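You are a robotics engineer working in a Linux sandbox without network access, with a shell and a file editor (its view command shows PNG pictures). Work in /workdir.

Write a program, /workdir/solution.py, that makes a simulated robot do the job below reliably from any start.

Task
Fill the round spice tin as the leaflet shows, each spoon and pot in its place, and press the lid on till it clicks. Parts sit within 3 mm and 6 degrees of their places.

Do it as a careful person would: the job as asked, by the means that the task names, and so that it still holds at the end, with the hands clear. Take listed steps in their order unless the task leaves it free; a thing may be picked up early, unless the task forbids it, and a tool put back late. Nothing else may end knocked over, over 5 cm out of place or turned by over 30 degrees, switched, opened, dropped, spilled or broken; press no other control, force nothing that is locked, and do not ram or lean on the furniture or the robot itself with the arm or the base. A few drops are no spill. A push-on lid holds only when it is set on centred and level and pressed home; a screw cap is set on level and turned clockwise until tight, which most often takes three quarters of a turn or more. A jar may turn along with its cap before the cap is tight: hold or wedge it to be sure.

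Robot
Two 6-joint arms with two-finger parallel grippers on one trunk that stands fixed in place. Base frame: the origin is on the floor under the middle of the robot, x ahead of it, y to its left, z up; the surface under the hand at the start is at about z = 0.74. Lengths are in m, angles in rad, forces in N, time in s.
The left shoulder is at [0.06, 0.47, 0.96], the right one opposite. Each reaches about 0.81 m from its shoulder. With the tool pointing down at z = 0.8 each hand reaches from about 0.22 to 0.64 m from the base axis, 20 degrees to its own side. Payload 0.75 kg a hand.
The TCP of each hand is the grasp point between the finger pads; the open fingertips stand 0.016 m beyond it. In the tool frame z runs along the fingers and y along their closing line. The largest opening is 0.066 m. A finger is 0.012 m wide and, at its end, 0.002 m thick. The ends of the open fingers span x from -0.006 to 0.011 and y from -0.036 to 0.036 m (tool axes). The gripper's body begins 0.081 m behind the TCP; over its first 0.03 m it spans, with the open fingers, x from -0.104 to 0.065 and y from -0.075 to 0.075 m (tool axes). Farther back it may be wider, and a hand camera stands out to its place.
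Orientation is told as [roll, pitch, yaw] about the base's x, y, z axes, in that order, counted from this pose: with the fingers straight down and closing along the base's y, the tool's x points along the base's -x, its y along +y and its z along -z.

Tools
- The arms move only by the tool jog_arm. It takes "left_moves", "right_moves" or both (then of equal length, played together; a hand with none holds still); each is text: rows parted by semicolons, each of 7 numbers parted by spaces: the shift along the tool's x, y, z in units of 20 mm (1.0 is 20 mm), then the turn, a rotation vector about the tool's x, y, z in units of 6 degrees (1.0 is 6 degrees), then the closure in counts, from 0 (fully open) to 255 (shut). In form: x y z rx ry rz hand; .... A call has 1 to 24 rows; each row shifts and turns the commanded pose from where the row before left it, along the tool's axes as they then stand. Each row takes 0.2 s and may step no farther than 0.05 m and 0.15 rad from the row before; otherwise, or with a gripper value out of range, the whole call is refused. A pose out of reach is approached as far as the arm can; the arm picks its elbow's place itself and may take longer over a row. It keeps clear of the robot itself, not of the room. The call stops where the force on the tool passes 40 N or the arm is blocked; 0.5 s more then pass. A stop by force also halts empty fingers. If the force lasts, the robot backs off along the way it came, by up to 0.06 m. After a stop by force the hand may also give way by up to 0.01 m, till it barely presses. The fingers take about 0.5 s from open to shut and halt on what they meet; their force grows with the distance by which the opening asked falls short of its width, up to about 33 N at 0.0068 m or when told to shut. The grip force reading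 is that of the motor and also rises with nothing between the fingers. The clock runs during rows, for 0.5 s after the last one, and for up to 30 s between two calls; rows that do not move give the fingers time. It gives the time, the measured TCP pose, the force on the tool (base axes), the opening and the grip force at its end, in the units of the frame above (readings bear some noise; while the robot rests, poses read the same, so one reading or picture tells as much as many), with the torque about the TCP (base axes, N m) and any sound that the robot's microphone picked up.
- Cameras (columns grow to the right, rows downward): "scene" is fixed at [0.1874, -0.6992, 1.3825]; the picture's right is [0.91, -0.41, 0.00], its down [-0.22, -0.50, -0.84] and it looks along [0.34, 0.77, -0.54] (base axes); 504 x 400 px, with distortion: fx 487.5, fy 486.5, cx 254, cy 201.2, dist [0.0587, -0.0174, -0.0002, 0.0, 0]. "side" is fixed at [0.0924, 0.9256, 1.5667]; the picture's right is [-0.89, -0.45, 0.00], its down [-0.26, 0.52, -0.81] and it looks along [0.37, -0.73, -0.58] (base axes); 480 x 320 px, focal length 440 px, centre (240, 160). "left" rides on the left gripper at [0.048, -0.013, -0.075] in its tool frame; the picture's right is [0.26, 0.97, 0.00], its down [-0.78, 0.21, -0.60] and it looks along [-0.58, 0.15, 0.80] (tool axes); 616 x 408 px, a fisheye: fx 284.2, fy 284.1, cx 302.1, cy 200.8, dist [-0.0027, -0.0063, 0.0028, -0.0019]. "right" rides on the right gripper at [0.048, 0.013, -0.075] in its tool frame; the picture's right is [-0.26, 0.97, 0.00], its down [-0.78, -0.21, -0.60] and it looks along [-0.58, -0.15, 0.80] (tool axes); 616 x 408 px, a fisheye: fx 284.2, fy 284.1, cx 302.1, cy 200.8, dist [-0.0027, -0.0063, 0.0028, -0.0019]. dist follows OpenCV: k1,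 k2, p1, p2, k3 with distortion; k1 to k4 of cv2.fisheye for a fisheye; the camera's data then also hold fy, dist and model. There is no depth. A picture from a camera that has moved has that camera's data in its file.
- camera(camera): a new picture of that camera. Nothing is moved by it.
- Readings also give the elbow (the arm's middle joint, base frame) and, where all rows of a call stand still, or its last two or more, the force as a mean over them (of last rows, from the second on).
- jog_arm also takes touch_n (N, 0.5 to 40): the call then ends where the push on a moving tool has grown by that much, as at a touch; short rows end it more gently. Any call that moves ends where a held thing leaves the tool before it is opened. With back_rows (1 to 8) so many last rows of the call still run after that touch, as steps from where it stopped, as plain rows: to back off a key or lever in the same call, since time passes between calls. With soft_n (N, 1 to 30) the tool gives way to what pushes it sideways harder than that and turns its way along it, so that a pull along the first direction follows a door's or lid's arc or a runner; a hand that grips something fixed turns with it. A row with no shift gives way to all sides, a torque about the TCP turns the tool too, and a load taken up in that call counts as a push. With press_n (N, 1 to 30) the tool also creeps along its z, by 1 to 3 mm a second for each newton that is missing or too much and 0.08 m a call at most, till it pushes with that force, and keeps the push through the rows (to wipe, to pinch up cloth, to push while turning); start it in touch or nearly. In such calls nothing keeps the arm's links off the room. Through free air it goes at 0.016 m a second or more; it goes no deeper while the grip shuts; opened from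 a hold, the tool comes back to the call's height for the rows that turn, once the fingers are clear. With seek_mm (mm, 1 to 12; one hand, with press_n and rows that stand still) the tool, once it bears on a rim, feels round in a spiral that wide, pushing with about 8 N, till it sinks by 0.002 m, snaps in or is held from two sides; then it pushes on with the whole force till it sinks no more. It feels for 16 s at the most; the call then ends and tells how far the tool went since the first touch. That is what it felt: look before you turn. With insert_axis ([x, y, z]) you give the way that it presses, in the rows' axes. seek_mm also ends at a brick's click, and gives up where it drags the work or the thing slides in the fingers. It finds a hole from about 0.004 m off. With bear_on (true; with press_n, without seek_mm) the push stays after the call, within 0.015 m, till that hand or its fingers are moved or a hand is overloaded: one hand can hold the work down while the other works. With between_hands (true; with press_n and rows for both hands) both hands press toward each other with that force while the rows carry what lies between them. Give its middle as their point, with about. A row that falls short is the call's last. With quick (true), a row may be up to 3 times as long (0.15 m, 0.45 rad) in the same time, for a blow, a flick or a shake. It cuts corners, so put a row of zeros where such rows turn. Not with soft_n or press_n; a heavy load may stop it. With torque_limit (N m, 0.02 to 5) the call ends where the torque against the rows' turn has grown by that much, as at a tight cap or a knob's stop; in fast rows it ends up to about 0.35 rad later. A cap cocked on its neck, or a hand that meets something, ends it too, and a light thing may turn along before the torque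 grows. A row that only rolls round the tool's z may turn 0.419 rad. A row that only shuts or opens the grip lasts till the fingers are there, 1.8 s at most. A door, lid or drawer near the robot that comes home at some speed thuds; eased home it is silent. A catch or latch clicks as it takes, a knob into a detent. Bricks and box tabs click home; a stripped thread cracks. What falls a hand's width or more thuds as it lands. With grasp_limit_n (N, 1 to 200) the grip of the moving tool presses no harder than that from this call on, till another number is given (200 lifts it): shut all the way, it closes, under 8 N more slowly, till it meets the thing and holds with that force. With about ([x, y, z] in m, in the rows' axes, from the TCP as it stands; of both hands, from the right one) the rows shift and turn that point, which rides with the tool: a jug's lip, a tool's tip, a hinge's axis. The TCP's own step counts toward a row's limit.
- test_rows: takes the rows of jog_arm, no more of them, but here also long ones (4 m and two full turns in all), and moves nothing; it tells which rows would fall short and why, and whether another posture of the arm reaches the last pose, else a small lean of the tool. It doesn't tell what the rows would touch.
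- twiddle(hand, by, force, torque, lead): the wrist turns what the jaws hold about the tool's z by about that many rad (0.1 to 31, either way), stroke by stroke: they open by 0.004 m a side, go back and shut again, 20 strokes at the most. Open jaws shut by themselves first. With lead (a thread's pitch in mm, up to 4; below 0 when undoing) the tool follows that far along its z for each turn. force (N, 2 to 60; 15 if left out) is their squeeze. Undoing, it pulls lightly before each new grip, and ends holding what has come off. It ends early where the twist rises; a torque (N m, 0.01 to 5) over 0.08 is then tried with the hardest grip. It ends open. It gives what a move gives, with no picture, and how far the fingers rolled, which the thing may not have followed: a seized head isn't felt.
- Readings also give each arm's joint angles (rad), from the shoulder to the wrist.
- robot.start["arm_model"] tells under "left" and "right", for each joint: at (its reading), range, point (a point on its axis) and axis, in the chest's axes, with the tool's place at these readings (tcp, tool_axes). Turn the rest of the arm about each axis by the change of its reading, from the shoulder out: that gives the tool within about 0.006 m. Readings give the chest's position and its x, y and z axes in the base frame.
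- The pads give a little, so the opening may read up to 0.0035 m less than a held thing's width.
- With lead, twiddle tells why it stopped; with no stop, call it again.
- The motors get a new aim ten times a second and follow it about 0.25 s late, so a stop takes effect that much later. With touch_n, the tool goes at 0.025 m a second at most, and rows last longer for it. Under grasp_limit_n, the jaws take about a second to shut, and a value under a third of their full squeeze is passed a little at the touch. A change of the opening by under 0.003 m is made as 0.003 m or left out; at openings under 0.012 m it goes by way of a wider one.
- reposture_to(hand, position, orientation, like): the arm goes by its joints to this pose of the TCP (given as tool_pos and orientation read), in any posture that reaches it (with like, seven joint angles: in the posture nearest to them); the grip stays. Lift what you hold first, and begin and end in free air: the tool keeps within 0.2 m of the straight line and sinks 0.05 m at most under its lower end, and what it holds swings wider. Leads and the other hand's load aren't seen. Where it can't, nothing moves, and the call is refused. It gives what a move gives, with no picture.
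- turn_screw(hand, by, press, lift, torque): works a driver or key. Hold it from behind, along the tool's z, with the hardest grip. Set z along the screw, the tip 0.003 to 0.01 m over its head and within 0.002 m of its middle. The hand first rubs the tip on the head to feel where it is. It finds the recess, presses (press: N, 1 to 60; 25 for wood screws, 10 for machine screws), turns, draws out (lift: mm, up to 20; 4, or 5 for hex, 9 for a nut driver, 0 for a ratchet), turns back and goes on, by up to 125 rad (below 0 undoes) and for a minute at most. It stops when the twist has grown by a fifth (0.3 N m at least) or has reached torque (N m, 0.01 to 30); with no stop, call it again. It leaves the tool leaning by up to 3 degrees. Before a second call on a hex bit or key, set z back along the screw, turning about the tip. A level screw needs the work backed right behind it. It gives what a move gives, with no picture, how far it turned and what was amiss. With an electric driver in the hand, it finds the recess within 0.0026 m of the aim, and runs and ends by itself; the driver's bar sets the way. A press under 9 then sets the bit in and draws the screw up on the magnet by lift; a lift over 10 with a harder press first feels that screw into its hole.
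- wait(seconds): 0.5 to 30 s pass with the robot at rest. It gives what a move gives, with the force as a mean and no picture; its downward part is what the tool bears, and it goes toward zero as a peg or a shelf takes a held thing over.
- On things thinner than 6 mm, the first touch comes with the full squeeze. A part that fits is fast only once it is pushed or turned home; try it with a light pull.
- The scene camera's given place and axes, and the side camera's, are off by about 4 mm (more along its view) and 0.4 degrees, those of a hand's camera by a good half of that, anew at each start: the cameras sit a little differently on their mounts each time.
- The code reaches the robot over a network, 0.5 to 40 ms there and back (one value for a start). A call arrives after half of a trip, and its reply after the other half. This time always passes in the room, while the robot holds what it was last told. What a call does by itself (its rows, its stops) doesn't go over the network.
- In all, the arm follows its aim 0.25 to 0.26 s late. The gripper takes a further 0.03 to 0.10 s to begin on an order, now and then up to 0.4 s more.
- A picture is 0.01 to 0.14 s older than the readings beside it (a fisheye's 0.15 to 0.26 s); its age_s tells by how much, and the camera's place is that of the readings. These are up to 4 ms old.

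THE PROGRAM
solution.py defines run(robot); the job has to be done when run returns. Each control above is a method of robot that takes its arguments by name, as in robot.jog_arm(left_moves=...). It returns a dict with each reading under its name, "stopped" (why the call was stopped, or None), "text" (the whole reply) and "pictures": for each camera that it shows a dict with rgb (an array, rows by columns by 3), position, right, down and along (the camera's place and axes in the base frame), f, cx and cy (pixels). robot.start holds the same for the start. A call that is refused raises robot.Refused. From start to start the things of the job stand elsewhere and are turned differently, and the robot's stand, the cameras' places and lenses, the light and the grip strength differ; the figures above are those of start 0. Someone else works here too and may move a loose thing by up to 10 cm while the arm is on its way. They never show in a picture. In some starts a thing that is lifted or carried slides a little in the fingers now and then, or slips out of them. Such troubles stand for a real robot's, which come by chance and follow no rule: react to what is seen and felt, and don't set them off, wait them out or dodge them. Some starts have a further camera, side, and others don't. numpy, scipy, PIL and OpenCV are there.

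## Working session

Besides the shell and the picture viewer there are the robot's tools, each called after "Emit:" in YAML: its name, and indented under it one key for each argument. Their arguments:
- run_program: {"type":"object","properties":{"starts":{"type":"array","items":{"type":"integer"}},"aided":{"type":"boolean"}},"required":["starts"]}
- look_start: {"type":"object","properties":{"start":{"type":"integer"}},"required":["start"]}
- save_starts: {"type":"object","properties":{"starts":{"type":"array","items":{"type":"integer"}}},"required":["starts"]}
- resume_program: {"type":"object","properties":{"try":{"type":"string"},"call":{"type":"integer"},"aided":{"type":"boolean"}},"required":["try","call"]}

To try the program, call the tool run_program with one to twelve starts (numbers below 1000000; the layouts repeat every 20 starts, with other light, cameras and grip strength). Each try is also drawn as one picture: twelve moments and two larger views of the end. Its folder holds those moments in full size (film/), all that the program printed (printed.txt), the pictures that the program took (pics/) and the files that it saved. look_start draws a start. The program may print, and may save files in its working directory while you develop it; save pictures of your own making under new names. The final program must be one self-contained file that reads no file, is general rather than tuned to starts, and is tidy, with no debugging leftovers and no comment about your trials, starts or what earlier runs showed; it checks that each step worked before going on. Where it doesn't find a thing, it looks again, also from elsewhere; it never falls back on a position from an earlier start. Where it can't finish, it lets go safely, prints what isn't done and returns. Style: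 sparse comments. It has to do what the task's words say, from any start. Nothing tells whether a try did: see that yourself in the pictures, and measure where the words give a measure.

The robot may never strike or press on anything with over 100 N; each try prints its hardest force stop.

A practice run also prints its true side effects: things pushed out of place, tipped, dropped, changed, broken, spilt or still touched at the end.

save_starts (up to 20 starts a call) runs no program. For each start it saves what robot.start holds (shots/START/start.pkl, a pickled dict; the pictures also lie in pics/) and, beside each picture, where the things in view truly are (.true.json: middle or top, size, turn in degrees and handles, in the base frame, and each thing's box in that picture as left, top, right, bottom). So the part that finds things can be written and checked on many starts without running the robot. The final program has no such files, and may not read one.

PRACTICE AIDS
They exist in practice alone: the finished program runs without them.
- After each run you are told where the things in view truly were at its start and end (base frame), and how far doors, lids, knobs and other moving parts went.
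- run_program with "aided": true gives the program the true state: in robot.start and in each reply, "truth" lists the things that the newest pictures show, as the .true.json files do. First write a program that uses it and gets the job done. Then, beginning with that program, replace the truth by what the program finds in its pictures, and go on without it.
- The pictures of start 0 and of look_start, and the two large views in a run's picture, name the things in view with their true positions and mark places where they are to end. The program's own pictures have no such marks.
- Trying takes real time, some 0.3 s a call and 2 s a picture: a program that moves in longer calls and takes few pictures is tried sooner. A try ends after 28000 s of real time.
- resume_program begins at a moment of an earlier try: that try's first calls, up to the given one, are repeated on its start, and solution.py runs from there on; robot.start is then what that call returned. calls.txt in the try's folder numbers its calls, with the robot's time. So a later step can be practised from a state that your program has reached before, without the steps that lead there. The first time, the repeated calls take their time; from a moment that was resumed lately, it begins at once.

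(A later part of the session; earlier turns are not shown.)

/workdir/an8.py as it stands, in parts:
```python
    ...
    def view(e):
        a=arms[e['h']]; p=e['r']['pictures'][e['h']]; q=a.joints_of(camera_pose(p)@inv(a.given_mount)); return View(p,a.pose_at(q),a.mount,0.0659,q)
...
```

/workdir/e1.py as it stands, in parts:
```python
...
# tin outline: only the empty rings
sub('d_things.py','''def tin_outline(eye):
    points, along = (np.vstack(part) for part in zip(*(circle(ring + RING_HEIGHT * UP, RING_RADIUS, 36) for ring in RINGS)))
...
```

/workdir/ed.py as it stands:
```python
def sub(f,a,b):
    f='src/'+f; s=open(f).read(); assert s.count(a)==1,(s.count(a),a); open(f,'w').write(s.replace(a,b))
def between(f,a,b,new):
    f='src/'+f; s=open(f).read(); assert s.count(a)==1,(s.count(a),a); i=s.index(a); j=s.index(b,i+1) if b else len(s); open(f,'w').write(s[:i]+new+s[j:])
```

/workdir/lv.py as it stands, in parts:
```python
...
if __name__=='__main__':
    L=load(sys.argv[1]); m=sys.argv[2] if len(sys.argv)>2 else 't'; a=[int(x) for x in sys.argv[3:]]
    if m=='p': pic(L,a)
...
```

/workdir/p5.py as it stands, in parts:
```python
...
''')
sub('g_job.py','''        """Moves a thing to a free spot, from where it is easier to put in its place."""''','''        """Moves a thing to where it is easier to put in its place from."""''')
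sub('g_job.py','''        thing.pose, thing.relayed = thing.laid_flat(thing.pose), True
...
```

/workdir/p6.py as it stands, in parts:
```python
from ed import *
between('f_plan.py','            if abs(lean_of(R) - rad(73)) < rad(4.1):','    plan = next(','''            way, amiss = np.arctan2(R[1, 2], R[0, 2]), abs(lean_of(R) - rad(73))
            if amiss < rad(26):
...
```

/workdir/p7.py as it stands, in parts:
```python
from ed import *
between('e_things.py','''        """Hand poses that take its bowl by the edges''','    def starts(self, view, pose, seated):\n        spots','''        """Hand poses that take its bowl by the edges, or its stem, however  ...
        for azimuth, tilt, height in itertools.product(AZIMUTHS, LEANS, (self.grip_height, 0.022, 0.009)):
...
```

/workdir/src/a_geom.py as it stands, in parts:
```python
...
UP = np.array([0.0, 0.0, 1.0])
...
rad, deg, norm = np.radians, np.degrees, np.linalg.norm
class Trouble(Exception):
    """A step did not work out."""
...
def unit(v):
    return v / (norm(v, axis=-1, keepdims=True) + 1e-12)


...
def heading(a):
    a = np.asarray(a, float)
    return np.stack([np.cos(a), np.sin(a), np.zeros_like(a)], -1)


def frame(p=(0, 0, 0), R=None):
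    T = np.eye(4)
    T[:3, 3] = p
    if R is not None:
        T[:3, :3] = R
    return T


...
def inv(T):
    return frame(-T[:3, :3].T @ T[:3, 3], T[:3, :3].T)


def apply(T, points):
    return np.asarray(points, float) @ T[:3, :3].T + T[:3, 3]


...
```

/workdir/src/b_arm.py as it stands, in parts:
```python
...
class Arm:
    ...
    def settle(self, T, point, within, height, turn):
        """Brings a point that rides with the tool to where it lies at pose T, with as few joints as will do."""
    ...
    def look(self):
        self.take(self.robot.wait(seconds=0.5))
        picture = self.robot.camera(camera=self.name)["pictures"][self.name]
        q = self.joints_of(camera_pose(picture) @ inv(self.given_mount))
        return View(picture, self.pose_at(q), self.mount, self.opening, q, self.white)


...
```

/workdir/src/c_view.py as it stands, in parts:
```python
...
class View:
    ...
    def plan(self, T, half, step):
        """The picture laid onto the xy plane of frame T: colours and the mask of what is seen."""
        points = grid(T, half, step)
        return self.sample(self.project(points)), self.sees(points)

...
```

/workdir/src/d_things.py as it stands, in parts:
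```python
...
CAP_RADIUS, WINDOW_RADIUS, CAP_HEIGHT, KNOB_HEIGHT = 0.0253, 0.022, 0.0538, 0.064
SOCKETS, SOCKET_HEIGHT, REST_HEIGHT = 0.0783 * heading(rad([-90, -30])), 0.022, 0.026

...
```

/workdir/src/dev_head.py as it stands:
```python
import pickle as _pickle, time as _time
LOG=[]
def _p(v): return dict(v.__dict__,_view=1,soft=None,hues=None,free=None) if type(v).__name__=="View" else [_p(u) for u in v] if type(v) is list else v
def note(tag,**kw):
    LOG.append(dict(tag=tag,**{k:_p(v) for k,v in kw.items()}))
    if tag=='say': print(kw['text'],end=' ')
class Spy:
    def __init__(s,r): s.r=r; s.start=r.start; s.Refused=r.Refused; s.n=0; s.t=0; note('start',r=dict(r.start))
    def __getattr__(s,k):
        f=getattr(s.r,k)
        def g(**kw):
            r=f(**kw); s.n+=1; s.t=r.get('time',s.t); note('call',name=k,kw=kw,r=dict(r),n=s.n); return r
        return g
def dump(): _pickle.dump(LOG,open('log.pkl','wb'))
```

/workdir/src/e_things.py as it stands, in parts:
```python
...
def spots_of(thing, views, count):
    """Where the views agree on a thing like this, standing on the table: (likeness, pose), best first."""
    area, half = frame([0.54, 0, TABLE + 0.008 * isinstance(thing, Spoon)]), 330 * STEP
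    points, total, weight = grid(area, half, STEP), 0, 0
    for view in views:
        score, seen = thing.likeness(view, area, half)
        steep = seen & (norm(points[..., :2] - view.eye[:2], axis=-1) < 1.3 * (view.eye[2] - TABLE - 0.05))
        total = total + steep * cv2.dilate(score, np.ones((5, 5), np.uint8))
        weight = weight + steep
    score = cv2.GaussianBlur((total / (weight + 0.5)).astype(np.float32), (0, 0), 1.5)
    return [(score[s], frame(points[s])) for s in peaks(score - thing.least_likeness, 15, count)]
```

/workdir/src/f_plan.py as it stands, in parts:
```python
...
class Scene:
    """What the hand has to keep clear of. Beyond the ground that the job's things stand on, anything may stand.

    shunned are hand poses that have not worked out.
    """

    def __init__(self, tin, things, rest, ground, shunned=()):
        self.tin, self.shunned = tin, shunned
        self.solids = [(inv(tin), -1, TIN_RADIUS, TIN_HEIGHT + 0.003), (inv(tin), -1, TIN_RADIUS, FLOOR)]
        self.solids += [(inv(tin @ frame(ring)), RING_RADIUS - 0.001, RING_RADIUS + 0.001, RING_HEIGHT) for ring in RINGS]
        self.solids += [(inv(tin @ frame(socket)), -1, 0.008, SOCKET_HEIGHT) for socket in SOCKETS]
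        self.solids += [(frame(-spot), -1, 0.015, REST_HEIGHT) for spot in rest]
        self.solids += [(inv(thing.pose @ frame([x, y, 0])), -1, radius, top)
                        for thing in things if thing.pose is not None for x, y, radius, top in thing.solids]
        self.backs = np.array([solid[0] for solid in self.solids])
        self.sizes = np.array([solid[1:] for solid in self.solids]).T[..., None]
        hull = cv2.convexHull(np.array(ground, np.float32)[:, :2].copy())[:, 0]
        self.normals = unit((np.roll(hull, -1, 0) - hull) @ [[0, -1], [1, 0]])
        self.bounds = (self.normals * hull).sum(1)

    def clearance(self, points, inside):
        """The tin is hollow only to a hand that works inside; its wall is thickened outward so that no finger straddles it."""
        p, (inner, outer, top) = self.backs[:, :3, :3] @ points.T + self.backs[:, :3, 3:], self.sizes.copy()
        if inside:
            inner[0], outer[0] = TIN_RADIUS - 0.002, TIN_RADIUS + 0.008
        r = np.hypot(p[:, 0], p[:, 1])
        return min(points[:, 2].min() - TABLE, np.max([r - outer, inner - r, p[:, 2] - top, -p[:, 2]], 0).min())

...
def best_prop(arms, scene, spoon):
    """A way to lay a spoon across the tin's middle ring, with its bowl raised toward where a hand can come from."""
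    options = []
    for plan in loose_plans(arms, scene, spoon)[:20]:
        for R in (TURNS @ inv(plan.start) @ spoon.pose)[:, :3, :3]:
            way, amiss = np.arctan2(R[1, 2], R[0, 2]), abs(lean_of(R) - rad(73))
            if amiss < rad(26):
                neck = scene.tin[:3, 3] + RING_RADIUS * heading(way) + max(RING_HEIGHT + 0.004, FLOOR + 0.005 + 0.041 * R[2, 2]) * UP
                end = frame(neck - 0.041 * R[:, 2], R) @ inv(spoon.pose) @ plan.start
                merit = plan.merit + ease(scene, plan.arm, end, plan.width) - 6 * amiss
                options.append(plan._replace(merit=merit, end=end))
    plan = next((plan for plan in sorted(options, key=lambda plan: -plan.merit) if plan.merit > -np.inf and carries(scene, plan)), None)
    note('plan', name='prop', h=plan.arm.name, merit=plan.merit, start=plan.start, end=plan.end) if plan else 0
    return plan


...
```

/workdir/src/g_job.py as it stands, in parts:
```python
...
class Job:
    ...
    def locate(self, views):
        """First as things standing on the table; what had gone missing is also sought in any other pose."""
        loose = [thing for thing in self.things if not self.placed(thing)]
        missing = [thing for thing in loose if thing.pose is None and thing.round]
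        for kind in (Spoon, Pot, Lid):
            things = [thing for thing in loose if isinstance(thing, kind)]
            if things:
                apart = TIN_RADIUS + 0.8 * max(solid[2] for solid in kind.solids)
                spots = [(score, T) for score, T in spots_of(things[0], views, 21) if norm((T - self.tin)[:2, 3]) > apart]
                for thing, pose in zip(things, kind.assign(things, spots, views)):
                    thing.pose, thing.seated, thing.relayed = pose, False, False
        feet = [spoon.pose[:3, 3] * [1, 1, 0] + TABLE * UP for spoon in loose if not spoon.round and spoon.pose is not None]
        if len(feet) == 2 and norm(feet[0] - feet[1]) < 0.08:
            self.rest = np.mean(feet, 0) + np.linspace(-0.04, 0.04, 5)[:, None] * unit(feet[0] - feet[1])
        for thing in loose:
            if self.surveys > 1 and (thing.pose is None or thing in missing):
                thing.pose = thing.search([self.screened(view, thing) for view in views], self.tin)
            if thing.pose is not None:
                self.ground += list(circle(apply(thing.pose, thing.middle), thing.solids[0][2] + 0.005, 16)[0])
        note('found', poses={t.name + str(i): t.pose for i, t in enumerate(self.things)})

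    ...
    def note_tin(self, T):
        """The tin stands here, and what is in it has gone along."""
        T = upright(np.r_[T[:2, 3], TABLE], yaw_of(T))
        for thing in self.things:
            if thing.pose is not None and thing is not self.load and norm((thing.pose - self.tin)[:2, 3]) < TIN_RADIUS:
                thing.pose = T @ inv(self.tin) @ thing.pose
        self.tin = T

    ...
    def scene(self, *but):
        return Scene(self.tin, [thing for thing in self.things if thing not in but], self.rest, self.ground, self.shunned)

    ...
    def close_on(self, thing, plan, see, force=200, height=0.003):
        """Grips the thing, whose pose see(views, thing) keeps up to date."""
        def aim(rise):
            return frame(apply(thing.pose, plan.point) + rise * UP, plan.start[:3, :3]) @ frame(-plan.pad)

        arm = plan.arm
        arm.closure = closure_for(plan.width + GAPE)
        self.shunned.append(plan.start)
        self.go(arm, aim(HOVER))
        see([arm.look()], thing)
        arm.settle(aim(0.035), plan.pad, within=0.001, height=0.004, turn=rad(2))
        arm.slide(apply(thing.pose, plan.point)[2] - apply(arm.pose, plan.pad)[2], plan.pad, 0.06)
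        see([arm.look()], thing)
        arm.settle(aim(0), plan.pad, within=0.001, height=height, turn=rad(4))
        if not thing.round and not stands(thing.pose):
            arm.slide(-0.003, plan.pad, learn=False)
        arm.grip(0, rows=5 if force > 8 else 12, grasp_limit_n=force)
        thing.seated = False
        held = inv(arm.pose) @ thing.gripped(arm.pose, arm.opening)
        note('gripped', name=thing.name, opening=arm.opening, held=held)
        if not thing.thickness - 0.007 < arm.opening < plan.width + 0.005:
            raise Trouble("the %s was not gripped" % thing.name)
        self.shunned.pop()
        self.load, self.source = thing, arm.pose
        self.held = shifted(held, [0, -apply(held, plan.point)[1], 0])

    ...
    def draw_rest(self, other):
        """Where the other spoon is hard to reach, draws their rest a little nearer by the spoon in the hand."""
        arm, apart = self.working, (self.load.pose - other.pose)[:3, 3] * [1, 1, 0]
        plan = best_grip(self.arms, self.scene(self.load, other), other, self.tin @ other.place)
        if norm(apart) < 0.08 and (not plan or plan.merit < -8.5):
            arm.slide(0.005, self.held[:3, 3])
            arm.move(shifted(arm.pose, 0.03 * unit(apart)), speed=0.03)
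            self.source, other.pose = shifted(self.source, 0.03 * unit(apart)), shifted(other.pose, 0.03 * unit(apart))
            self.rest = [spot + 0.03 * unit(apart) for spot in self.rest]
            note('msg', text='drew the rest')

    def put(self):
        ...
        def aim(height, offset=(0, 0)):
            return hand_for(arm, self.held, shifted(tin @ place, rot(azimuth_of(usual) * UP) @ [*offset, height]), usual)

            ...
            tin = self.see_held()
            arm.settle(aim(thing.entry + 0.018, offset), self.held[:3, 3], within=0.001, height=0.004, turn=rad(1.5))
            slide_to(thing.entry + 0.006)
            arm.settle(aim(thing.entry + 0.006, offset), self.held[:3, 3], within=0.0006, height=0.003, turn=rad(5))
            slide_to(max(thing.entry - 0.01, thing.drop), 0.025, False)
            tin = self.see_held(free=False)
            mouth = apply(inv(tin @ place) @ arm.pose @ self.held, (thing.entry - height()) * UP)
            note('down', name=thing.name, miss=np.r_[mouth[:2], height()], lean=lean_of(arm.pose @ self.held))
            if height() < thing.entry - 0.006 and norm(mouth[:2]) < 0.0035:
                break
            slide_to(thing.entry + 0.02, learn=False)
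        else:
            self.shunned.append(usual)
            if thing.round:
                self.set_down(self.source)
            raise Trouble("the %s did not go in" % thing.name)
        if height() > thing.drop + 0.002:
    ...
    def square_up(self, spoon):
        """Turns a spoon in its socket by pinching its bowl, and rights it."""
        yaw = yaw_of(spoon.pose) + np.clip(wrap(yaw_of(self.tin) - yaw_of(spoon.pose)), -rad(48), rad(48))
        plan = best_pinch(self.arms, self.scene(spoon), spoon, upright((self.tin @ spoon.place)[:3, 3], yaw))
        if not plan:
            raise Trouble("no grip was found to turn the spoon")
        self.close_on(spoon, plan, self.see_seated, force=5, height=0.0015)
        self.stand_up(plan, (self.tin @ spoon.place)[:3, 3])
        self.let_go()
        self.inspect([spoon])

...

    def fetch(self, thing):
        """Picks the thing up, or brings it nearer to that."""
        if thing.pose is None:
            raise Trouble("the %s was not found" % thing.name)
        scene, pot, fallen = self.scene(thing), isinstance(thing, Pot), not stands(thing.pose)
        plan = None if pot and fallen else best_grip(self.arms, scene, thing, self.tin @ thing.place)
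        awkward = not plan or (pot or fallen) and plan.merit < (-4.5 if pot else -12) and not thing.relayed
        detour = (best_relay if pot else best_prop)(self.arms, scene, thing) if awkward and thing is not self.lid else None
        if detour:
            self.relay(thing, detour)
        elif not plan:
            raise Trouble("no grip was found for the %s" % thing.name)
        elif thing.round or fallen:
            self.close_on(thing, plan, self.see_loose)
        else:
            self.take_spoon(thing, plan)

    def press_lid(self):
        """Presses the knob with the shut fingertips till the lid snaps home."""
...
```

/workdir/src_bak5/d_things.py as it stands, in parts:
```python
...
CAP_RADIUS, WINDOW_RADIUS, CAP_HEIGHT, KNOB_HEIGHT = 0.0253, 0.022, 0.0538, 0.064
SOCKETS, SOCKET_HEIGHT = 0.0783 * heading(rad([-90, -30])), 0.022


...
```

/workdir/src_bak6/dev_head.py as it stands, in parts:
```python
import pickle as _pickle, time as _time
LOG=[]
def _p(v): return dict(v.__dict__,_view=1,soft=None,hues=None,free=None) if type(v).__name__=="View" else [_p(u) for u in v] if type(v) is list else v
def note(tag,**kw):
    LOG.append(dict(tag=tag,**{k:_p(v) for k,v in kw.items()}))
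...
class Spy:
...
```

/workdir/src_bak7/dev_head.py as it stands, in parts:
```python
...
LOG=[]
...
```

View /workdir/v/a.png

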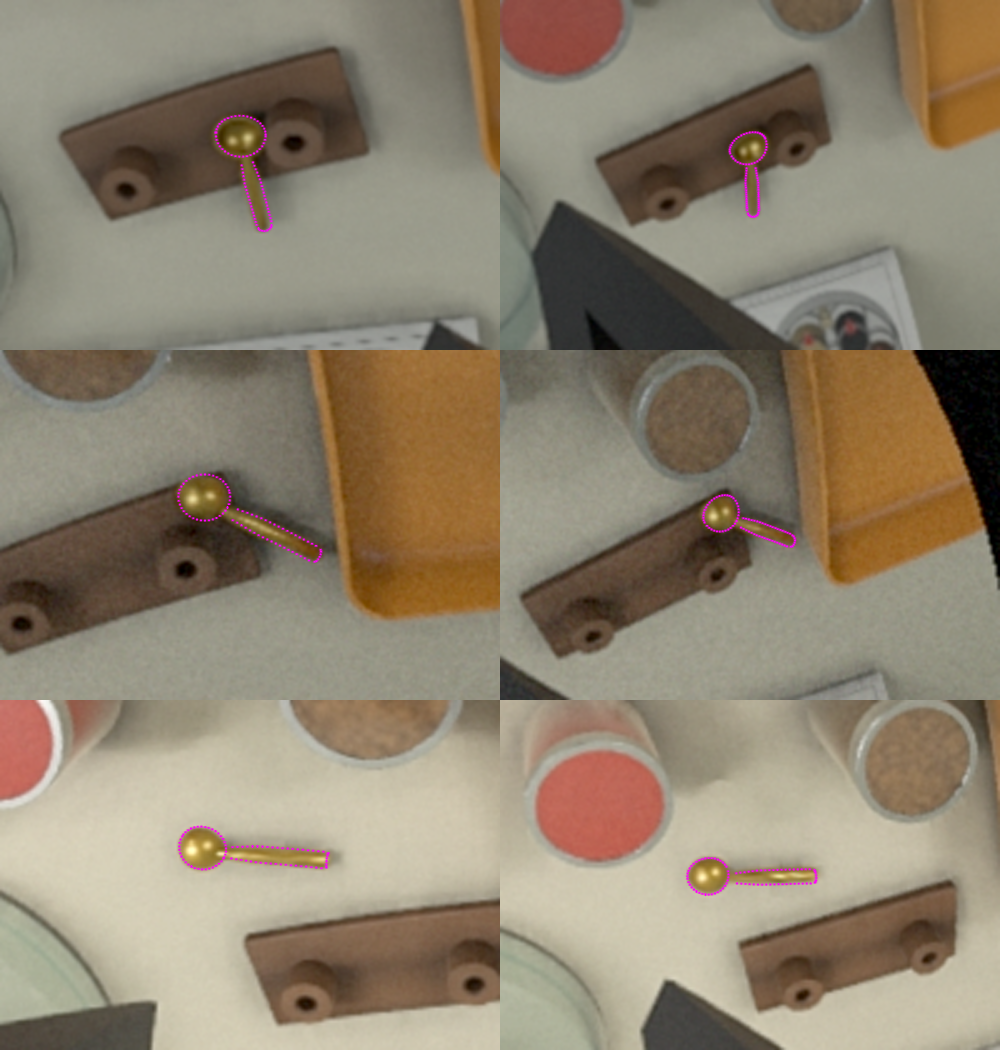

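```bash
cd /workdir && cat > p8.py <<'EOF'
from ed import *
sub('f_plan.py','''        self.solids += [(frame(-spot), -1, 0.015, REST_HEIGHT) for spot in rest]
''','''        self.solids += [(frame(-post), -1, 0.011, REST_HEIGHT) for post in rest]
        self.solids += [(frame(-spot), -1, 0.022, REST_PLATE) for spot in (np.linspace(*rest, 4) if rest else [])]
''')
sub('f_plan.py','''    shunned are hand poses''','''    rest holds the two posts of the spoons' rest, if known. shunned are hand poses''')
sub('d_things.py','''SOCKETS, SOCKET_HEIGHT, REST_HEIGHT = 0.0783 * heading(rad([-90, -30])), 0.022, 0.026''','''SOCKETS, SOCKET_HEIGHT = 0.0783 * heading(rad([-90, -30])), 0.022
REST_HEIGHT, REST_PLATE = 0.026, 0.008''')
sub('e_things.py','TABLE + 0.008 * isinstance','TABLE + REST_PLATE * isinstance')
sub('g_job.py','''            self.rest = np.mean(feet, 0) + np.linspace(-0.04, 0.04, 5)[:, None] * unit(feet[0] - feet[1])
''','''            self.rest = feet
''')
sub('g_job.py','''[spot + 0.03 * unit(apart) for spot in self.rest]''','''[post + 0.03 * unit(apart) for post in self.rest]''')
sub('f_plan.py','''                options.append(plan._replace(merit=merit, end=end))
''','''                if scene.clearance(np.array([neck + 0.016 * R[:, 2] + 0.005 * UP]), True) > 0.004:
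                    options.append(plan._replace(merit=merit, end=end))
''')
sub('g_job.py','''        see([arm.look()], thing)
        arm.settle(aim(0.035)''','''        above = arm.look()
        see([above], thing)
        arm.settle(aim(0.035)''')
sub('g_job.py','''        see([arm.look()], thing)
        arm.settle(aim(0), ''','''        see([arm.look()] + [above] * (not thing.round), thing)
        arm.settle(aim(0), ''')
sub('g_job.py','''    def fetch(self, thing):
        """Picks the thing up, or brings it nearer to that."""''','''    def fetch(self, thing, hemmed=()):
        """Picks the thing up, or brings it nearer to that. If it is hemmed in, the nearest pot goes first."""''')
sub('g_job.py','''        elif not plan:
            raise Trouble("no grip was found for the %s" % thing.name)
''','''        elif not plan:
            hemmed += (thing,)
            apart = {other: norm(apply(other.pose, other.middle) - apply(hemmed[0].pose, hemmed[0].middle)) for other in self.things
                     if isinstance(other, Pot) and other.pose is not None and not other.seated and other not in hemmed}
            if min(apart.values(), default=1) > 0.16:
                raise Trouble("no grip was found for the %s" % hemmed[0].name)
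            self.fetch(min(apart, key=apart.get), hemmed)
''')
EOF
python3 p8.py; grep -n "def aligned" -A8 src/g_job.py; sed -i 's/rest=np.mean(feet,0)+.*/rest=feet if len(feet)==2 else []/' an75.py
```

```text
220:    def aligned(self, views, thing):
221-        """The tin's pose in the first view. The other views are made to agree with it, and all are screened for the thing."""
222-        tins = [self.see_tin(view) for view in views]
223-        for view, tin in zip(views, tins):
224-            self.screened(view, thing).tool = tins[0] @ inv(tin) @ view.tool
225-        return tins[0]
226-
227-    def see_loose(self, views, thing):
228-        """Updates the pose of a thing that is to be picked up."""
```

```bash
cd /workdir && cat > p9.py <<'EOF'
from ed import *
sub('g_job.py','''inv(tin) @ view.tool
        return tins[0]''','''inv(tin) @ view.tool
        self.note_tin(tins[0])
        return tins[0]''')
sub('g_job.py','-rad(48), rad(48))','-rad(40), rad(40))')
sub('g_job.py','norm(mouth[:2]) < 0.0035:','norm(mouth[:2]) < (0.0035 if thing.round else 0.006):')
EOF
python3 p9.py; sed -i "s/L=load(sys.argv\[1\]); m=sys.argv\[2\] if len(sys.argv)>2 else 't';/m=sys.argv[2] if len(sys.argv)>2 else 't'; L=load(sys.argv[1],None if m=='p' else ['x']);/" lv.py; python3 lv.py 033_start64 t | grep "PLAN\|down\|SITS\|MSG\|gripped" | grep -v "assign\|MSG turn" | cut -c1-110 | awk '$1>1000' | head -60
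```

```text
1003 # 692 gripped 0.0484
1029 # 710 down [ 0.7 -2.2  3.3] lean 0.6
1037 # 715 SITS cardamom pot [-0.1  0.6  0.9] [  0.8   0.3 -18. ]
1039 # 715 PLAN turmeric pot right merit -2.7 tilt 32 az 90 -> -57 tilt 32
1044 # 718 MSG the turmeric pot is not where it was
1104 # 755 PLAN turmeric pot right merit -1.8 tilt 20 az 150 -> -57 tilt 20
1118 # 766 gripped 0.0488
1150 # 790 down [1.4 0.3 1. ] lean 0.8
1157 # 794 SITS turmeric pot [-0.8 -0.6 -0.1] [  0.5   0.5 -19.7]
1159 # 794 PLAN chilli pot right merit -4.5 tilt 32 az 50 -> -57 tilt 32
1160 # 794 PLAN relay left merit -4.6 tilt 24 az -60 -> -170 tilt 24
1175 # 806 gripped 0.0488
1186 # 815 PLAN chilli pot right merit -3.7 tilt 0 az -32 -> 53 tilt 0
1203 # 829 gripped 0.0484
1228 # 846 down [-0.5  0.2  1.5] lean 1.1
1235 # 850 SITS chilli pot [ 0.7 -0.2  0.1] [ -0.4  -1.4 160.9]
1237 # 850 PLAN coriander pot left merit -5.1 tilt 36 az 30 -> -67 tilt 36
1238 # 850 PLAN relay left merit -4.5 tilt -16 az -140 -> -40 tilt -16
1252 # 861 gripped 0.0486
1261 # 868 PLAN coriander pot right merit -5.0 tilt 24 az 69 -> 153 tilt 24
1279 # 883 gripped 0.0486
1312 # 908 down [-2.5  1.3  3.4] lean 0.9
1320 # 913 SITS coriander pot [0.4 0.2 1.1] [  -0.2    1.4 -148.4]
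1322 # 913 PLAN pepper pot left merit -2.1 tilt 32 az -100 -> -77 tilt 32
1337 # 925 gripped 0.0484
1360 # 940 down [-0.8  1.8  1.6] lean 0.2
1367 # 944 SITS pepper pot [ 0.3 -0.2  0.6] [ -0.4   1.  122.5]
1369 # 944 PLAN cumin pot left merit -1.1 tilt 40 az 10 -> -98 tilt 40
1385 # 957 gripped 0.0484
1410 # 974 down [1.4 0.1 8.5] lean 0.6
1433 # 992 down [ 3.4  4.6 13. ] lean 1.4
1448 # 1002 down [-0.2  0.2 -1. ] lean 0.7
1455 # 1006 SITS cumin pot [0.1 0.6 0.9] [ -0.4  -0.7 -10.6]
1473 # 1018 SITS spoon [ 0.7 -0.3  1.4] [0.2 0.7 0. ]
1478 # 1018 SITS spoon [2.7 0.1 0.7] [ 0.2  5.1 -0. ]
1483 # 1018 SITS salt pot [-0.1  1.1  0.4] [   1.     0.9 -174.8]
1488 # 1018 SITS cardamom pot [0.2 1.2 0.6] [  0.5  -0.1 -17.8]
1493 # 1018 SITS turmeric pot [-0.5  0.1  0.4] [  0.1   0.  -19.5]
1498 # 1018 SITS chilli pot [ 0.6 -0.6  0.5] [  0.2   0.1 160.9]
1503 # 1018 SITS coriander pot [ 0.7 -0.2  0.6] [   0.6   -0.2 -148.6]
1508 # 1018 SITS pepper pot [0.3 0.3 0.1] [ -0.4  -0.1 123. ]
1513 # 1018 SITS cumin pot [0.3 0.8 0.1] [  0.2  -0.3 -10.9]
1514 # 1018 PLAN square 53 right merit -15.6 tilt 0 az 81 -> 81 tilt 0
1520 # 1021 SITS spoon [2.8 0.3 0.1] [-0.3  5.3  0.7]
1528 # 1026 SITS spoon [2.8 0.5 0.2] [-0.9  5.5  1.3]
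1534 # 1031 gripped 0.0068
1535 # 1031 MSG stem [6.4 0.3]
1554 # 1045 SITS spoon [-0.2 -0.4  1.5] [ 0.5 -0.5 -0.4]
1570 # 1055 SITS spoon [ 0.7 -0.2  1.1] [ 0.2  0.5 -0.2]
1575 # 1055 SITS spoon [-0.1 -0.1  0.3] [ 0.2 -0.7 -2. ]
1580 # 1055 SITS salt pot [0.  1.2 0.4] [   0.6    1.2 -173.2]
1585 # 1055 SITS cardamom pot [0.5 1.2 0.6] [  0.4  -0.2 -18.4]
1590 # 1055 SITS turmeric pot [-0.4  0.1  0. ] [  0.2   0.2 -19.1]
1595 # 1055 SITS chilli pot [ 0.5 -0.7  0.4] [  0.    0.2 160.9]
1600 # 1055 SITS coriander pot [0.8 0.3 0.4] [   0.9   -0.  -146.4]
1605 # 1055 SITS pepper pot [-0.4  0.3 -0.2] [ -0.1  -0.1 123. ]
1610 # 1055 SITS cumin pot [0.3 1.  0. ] [  0.2   0.2 -10.9]
1611 # 1055 PLAN lid right merit -2.4 tilt 44 az 10 -> -39 tilt 44
1627 # 1068 gripped 0.0266
1652 # 1085 down [-0.2 -0.6  2.2] lean 1.9
```

```bash
cd /workdir; ls; wc -l src/*.py; cat mk.sh; cat ex10.py; cat final.py
```

```text
D9.pkl
F26.pkl
__pycache__
an10.py
an11.py
an12.py
an13.py
an14.py
an2.py
an20.py
an21.py
an22.py
an23.py
an24.py
an25.py
an26.py
an27.py
an28.py
an29.py
an3.py
an30.py
an31.py
an32.py
an33.py
an34.py
an35.py
an36.py
an37.py
an38.py
an39.py
an4.py
an40.py
an41.py
an42.py
an43.py
an44.py
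an45.py
an46.py
an47.py
an48.py
an49.py
an5.py
an50.py
an51.py
an52.py
an53.py
an54.py
an55.py
an56.py
an57.py
an58.py
an59.py
an6.py
an60.py
an61.py
an62.py
an63.py
an64.py
an65.py
an66.py
an67.py
an68.py
an69.py
an7.py
an70.py
an71.py
an72.py
an73.py
an74.py
an75.py
an76.py
an77.py
an78.py
an79.py
an8.py
an80.py
an81.py
an82.py
an83.py
an84.py
an85.py
an86.py
an87.py
an88.py
an89.py
an9.py
an90.py
an91.py
an92.py
an93.py
an94.py
cal.pkl
cal.py
cal2.pkl
cal2.py
cal3.py
cl.py
e1.py
e2.py
e3.py
ed.py
ex1.py
ex10.py
ex11.py
ex2.py
ex3.py
ex4.py
ex5.py
ex6.py
ex7.py
ex8.py
ex9.py
ex_base.py
final.py
fing.py
fit1.pkl
fit1.py
fl.py
geo.py
geom.py
geom2.py
geom3.py
geom4.py
geom5.py
judge.py
kin.py
lab.py
lv.py
mk.sh
o1.txt
o2.txt
p1.py
p2.py
p3.py
p4.py
p5.py
p6.py
p7.py
p8.py
p9.py
pics
pv.py
reach.py
replay.py
runs
shots
show.py
sl.py
slip.py
solution.py
src
src_bak1
src_bak2
src_bak3
src_bak4
src_bak5
src_bak6
src_bak7
start0
tm.py
truth.py
v
   92 src/a_geom.py
  256 src/b_arm.py
  266 src/c_view.py
  115 src/d_things.py
   14 src/dev_head.py
  402 src/e_things.py
  236 src/f_plan.py
  569 src/g_job.py
   11 src/y_run.py
    5 src/z_dev.py
 1966 total
cat src/dev_head.py src/[a-z]_*.py "$@" > solution.py; python3 -m py_compile solution.py


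_run=run; _put=Job.put; _print=print
def print(*a,**k): _print(*[str(x).replace('Trying again:','!').replace('the ','').replace(' has slipped out',' slip')[:70] for x in a],**dict(k,end=' '))
def _drop(j):
    th,arm=j.load,j.working; i=j.things.index(th)
    if i not in PICK: return _put(j)
    PICK.remove(i); where=int(RNG.integers(0,9))
    end=j.tin@th.place@upright(np.zeros(3),best_turn(arm,j.scene(th),th,j.held,j.tin@th.place))@inv(j.held)
    arm.slide(.025,j.held[:3,3],.06)
    arm.swing(*carry_path(arm,arm.pose,end,CLEAR_HEIGHT+th.grip_height+.025*(th is j.lid))[:where+1])
    if th.round and th is not j.lid and where<6:
        T=nudged(arm.pose,np.r_[0,0,0,arm.pose[:3,1]*rad(RNG.uniform(25,45))*(1 if tilt_of(arm.pose)>.3 else -1)])
        if arm.slack(T)>0: arm.swing(T)
    arm.grip(arm.opening+.008,rows=6); arm.swing(arm.raised(arm.pose,arm.pose[2,3]+.06)); arm.grip(0,rows=4); note('msg',text='DROP %s %d'%(th.name,where)); j.check_grip()
Job.put=_drop
def run(robot):
    global RNG,PICK
    RNG=np.random.default_rng(int(1e6*abs(robot.start['left_tool_pos'][0]+robot.start['right_tool_pos'][2]*1.37)))
    PICK=[int(RNG.integers(0,2))]*(RNG.uniform()<SPOON)+list(RNG.choice(np.arange(2,9),POTS,replace=False))+[9]*(RNG.uniform()<LID)
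    try: _run(Spy(robot))
    finally: dump()
SPOON,POTS,LID=1,0,0
import glob,re,py_compile
s=''.join(open(f).read() for f in sorted(glob.glob('/workdir/src/[a-y]_*.py')))
s=re.sub(r'(?m)^ *note\(.*\n','',s)
assert 'note(' not in s.replace('note_tin(','')
open('/workdir/solution.py','w').write(s); py_compile.compile('/workdir/solution.py',doraise=True); print(s.count('\n'),'lines')
```

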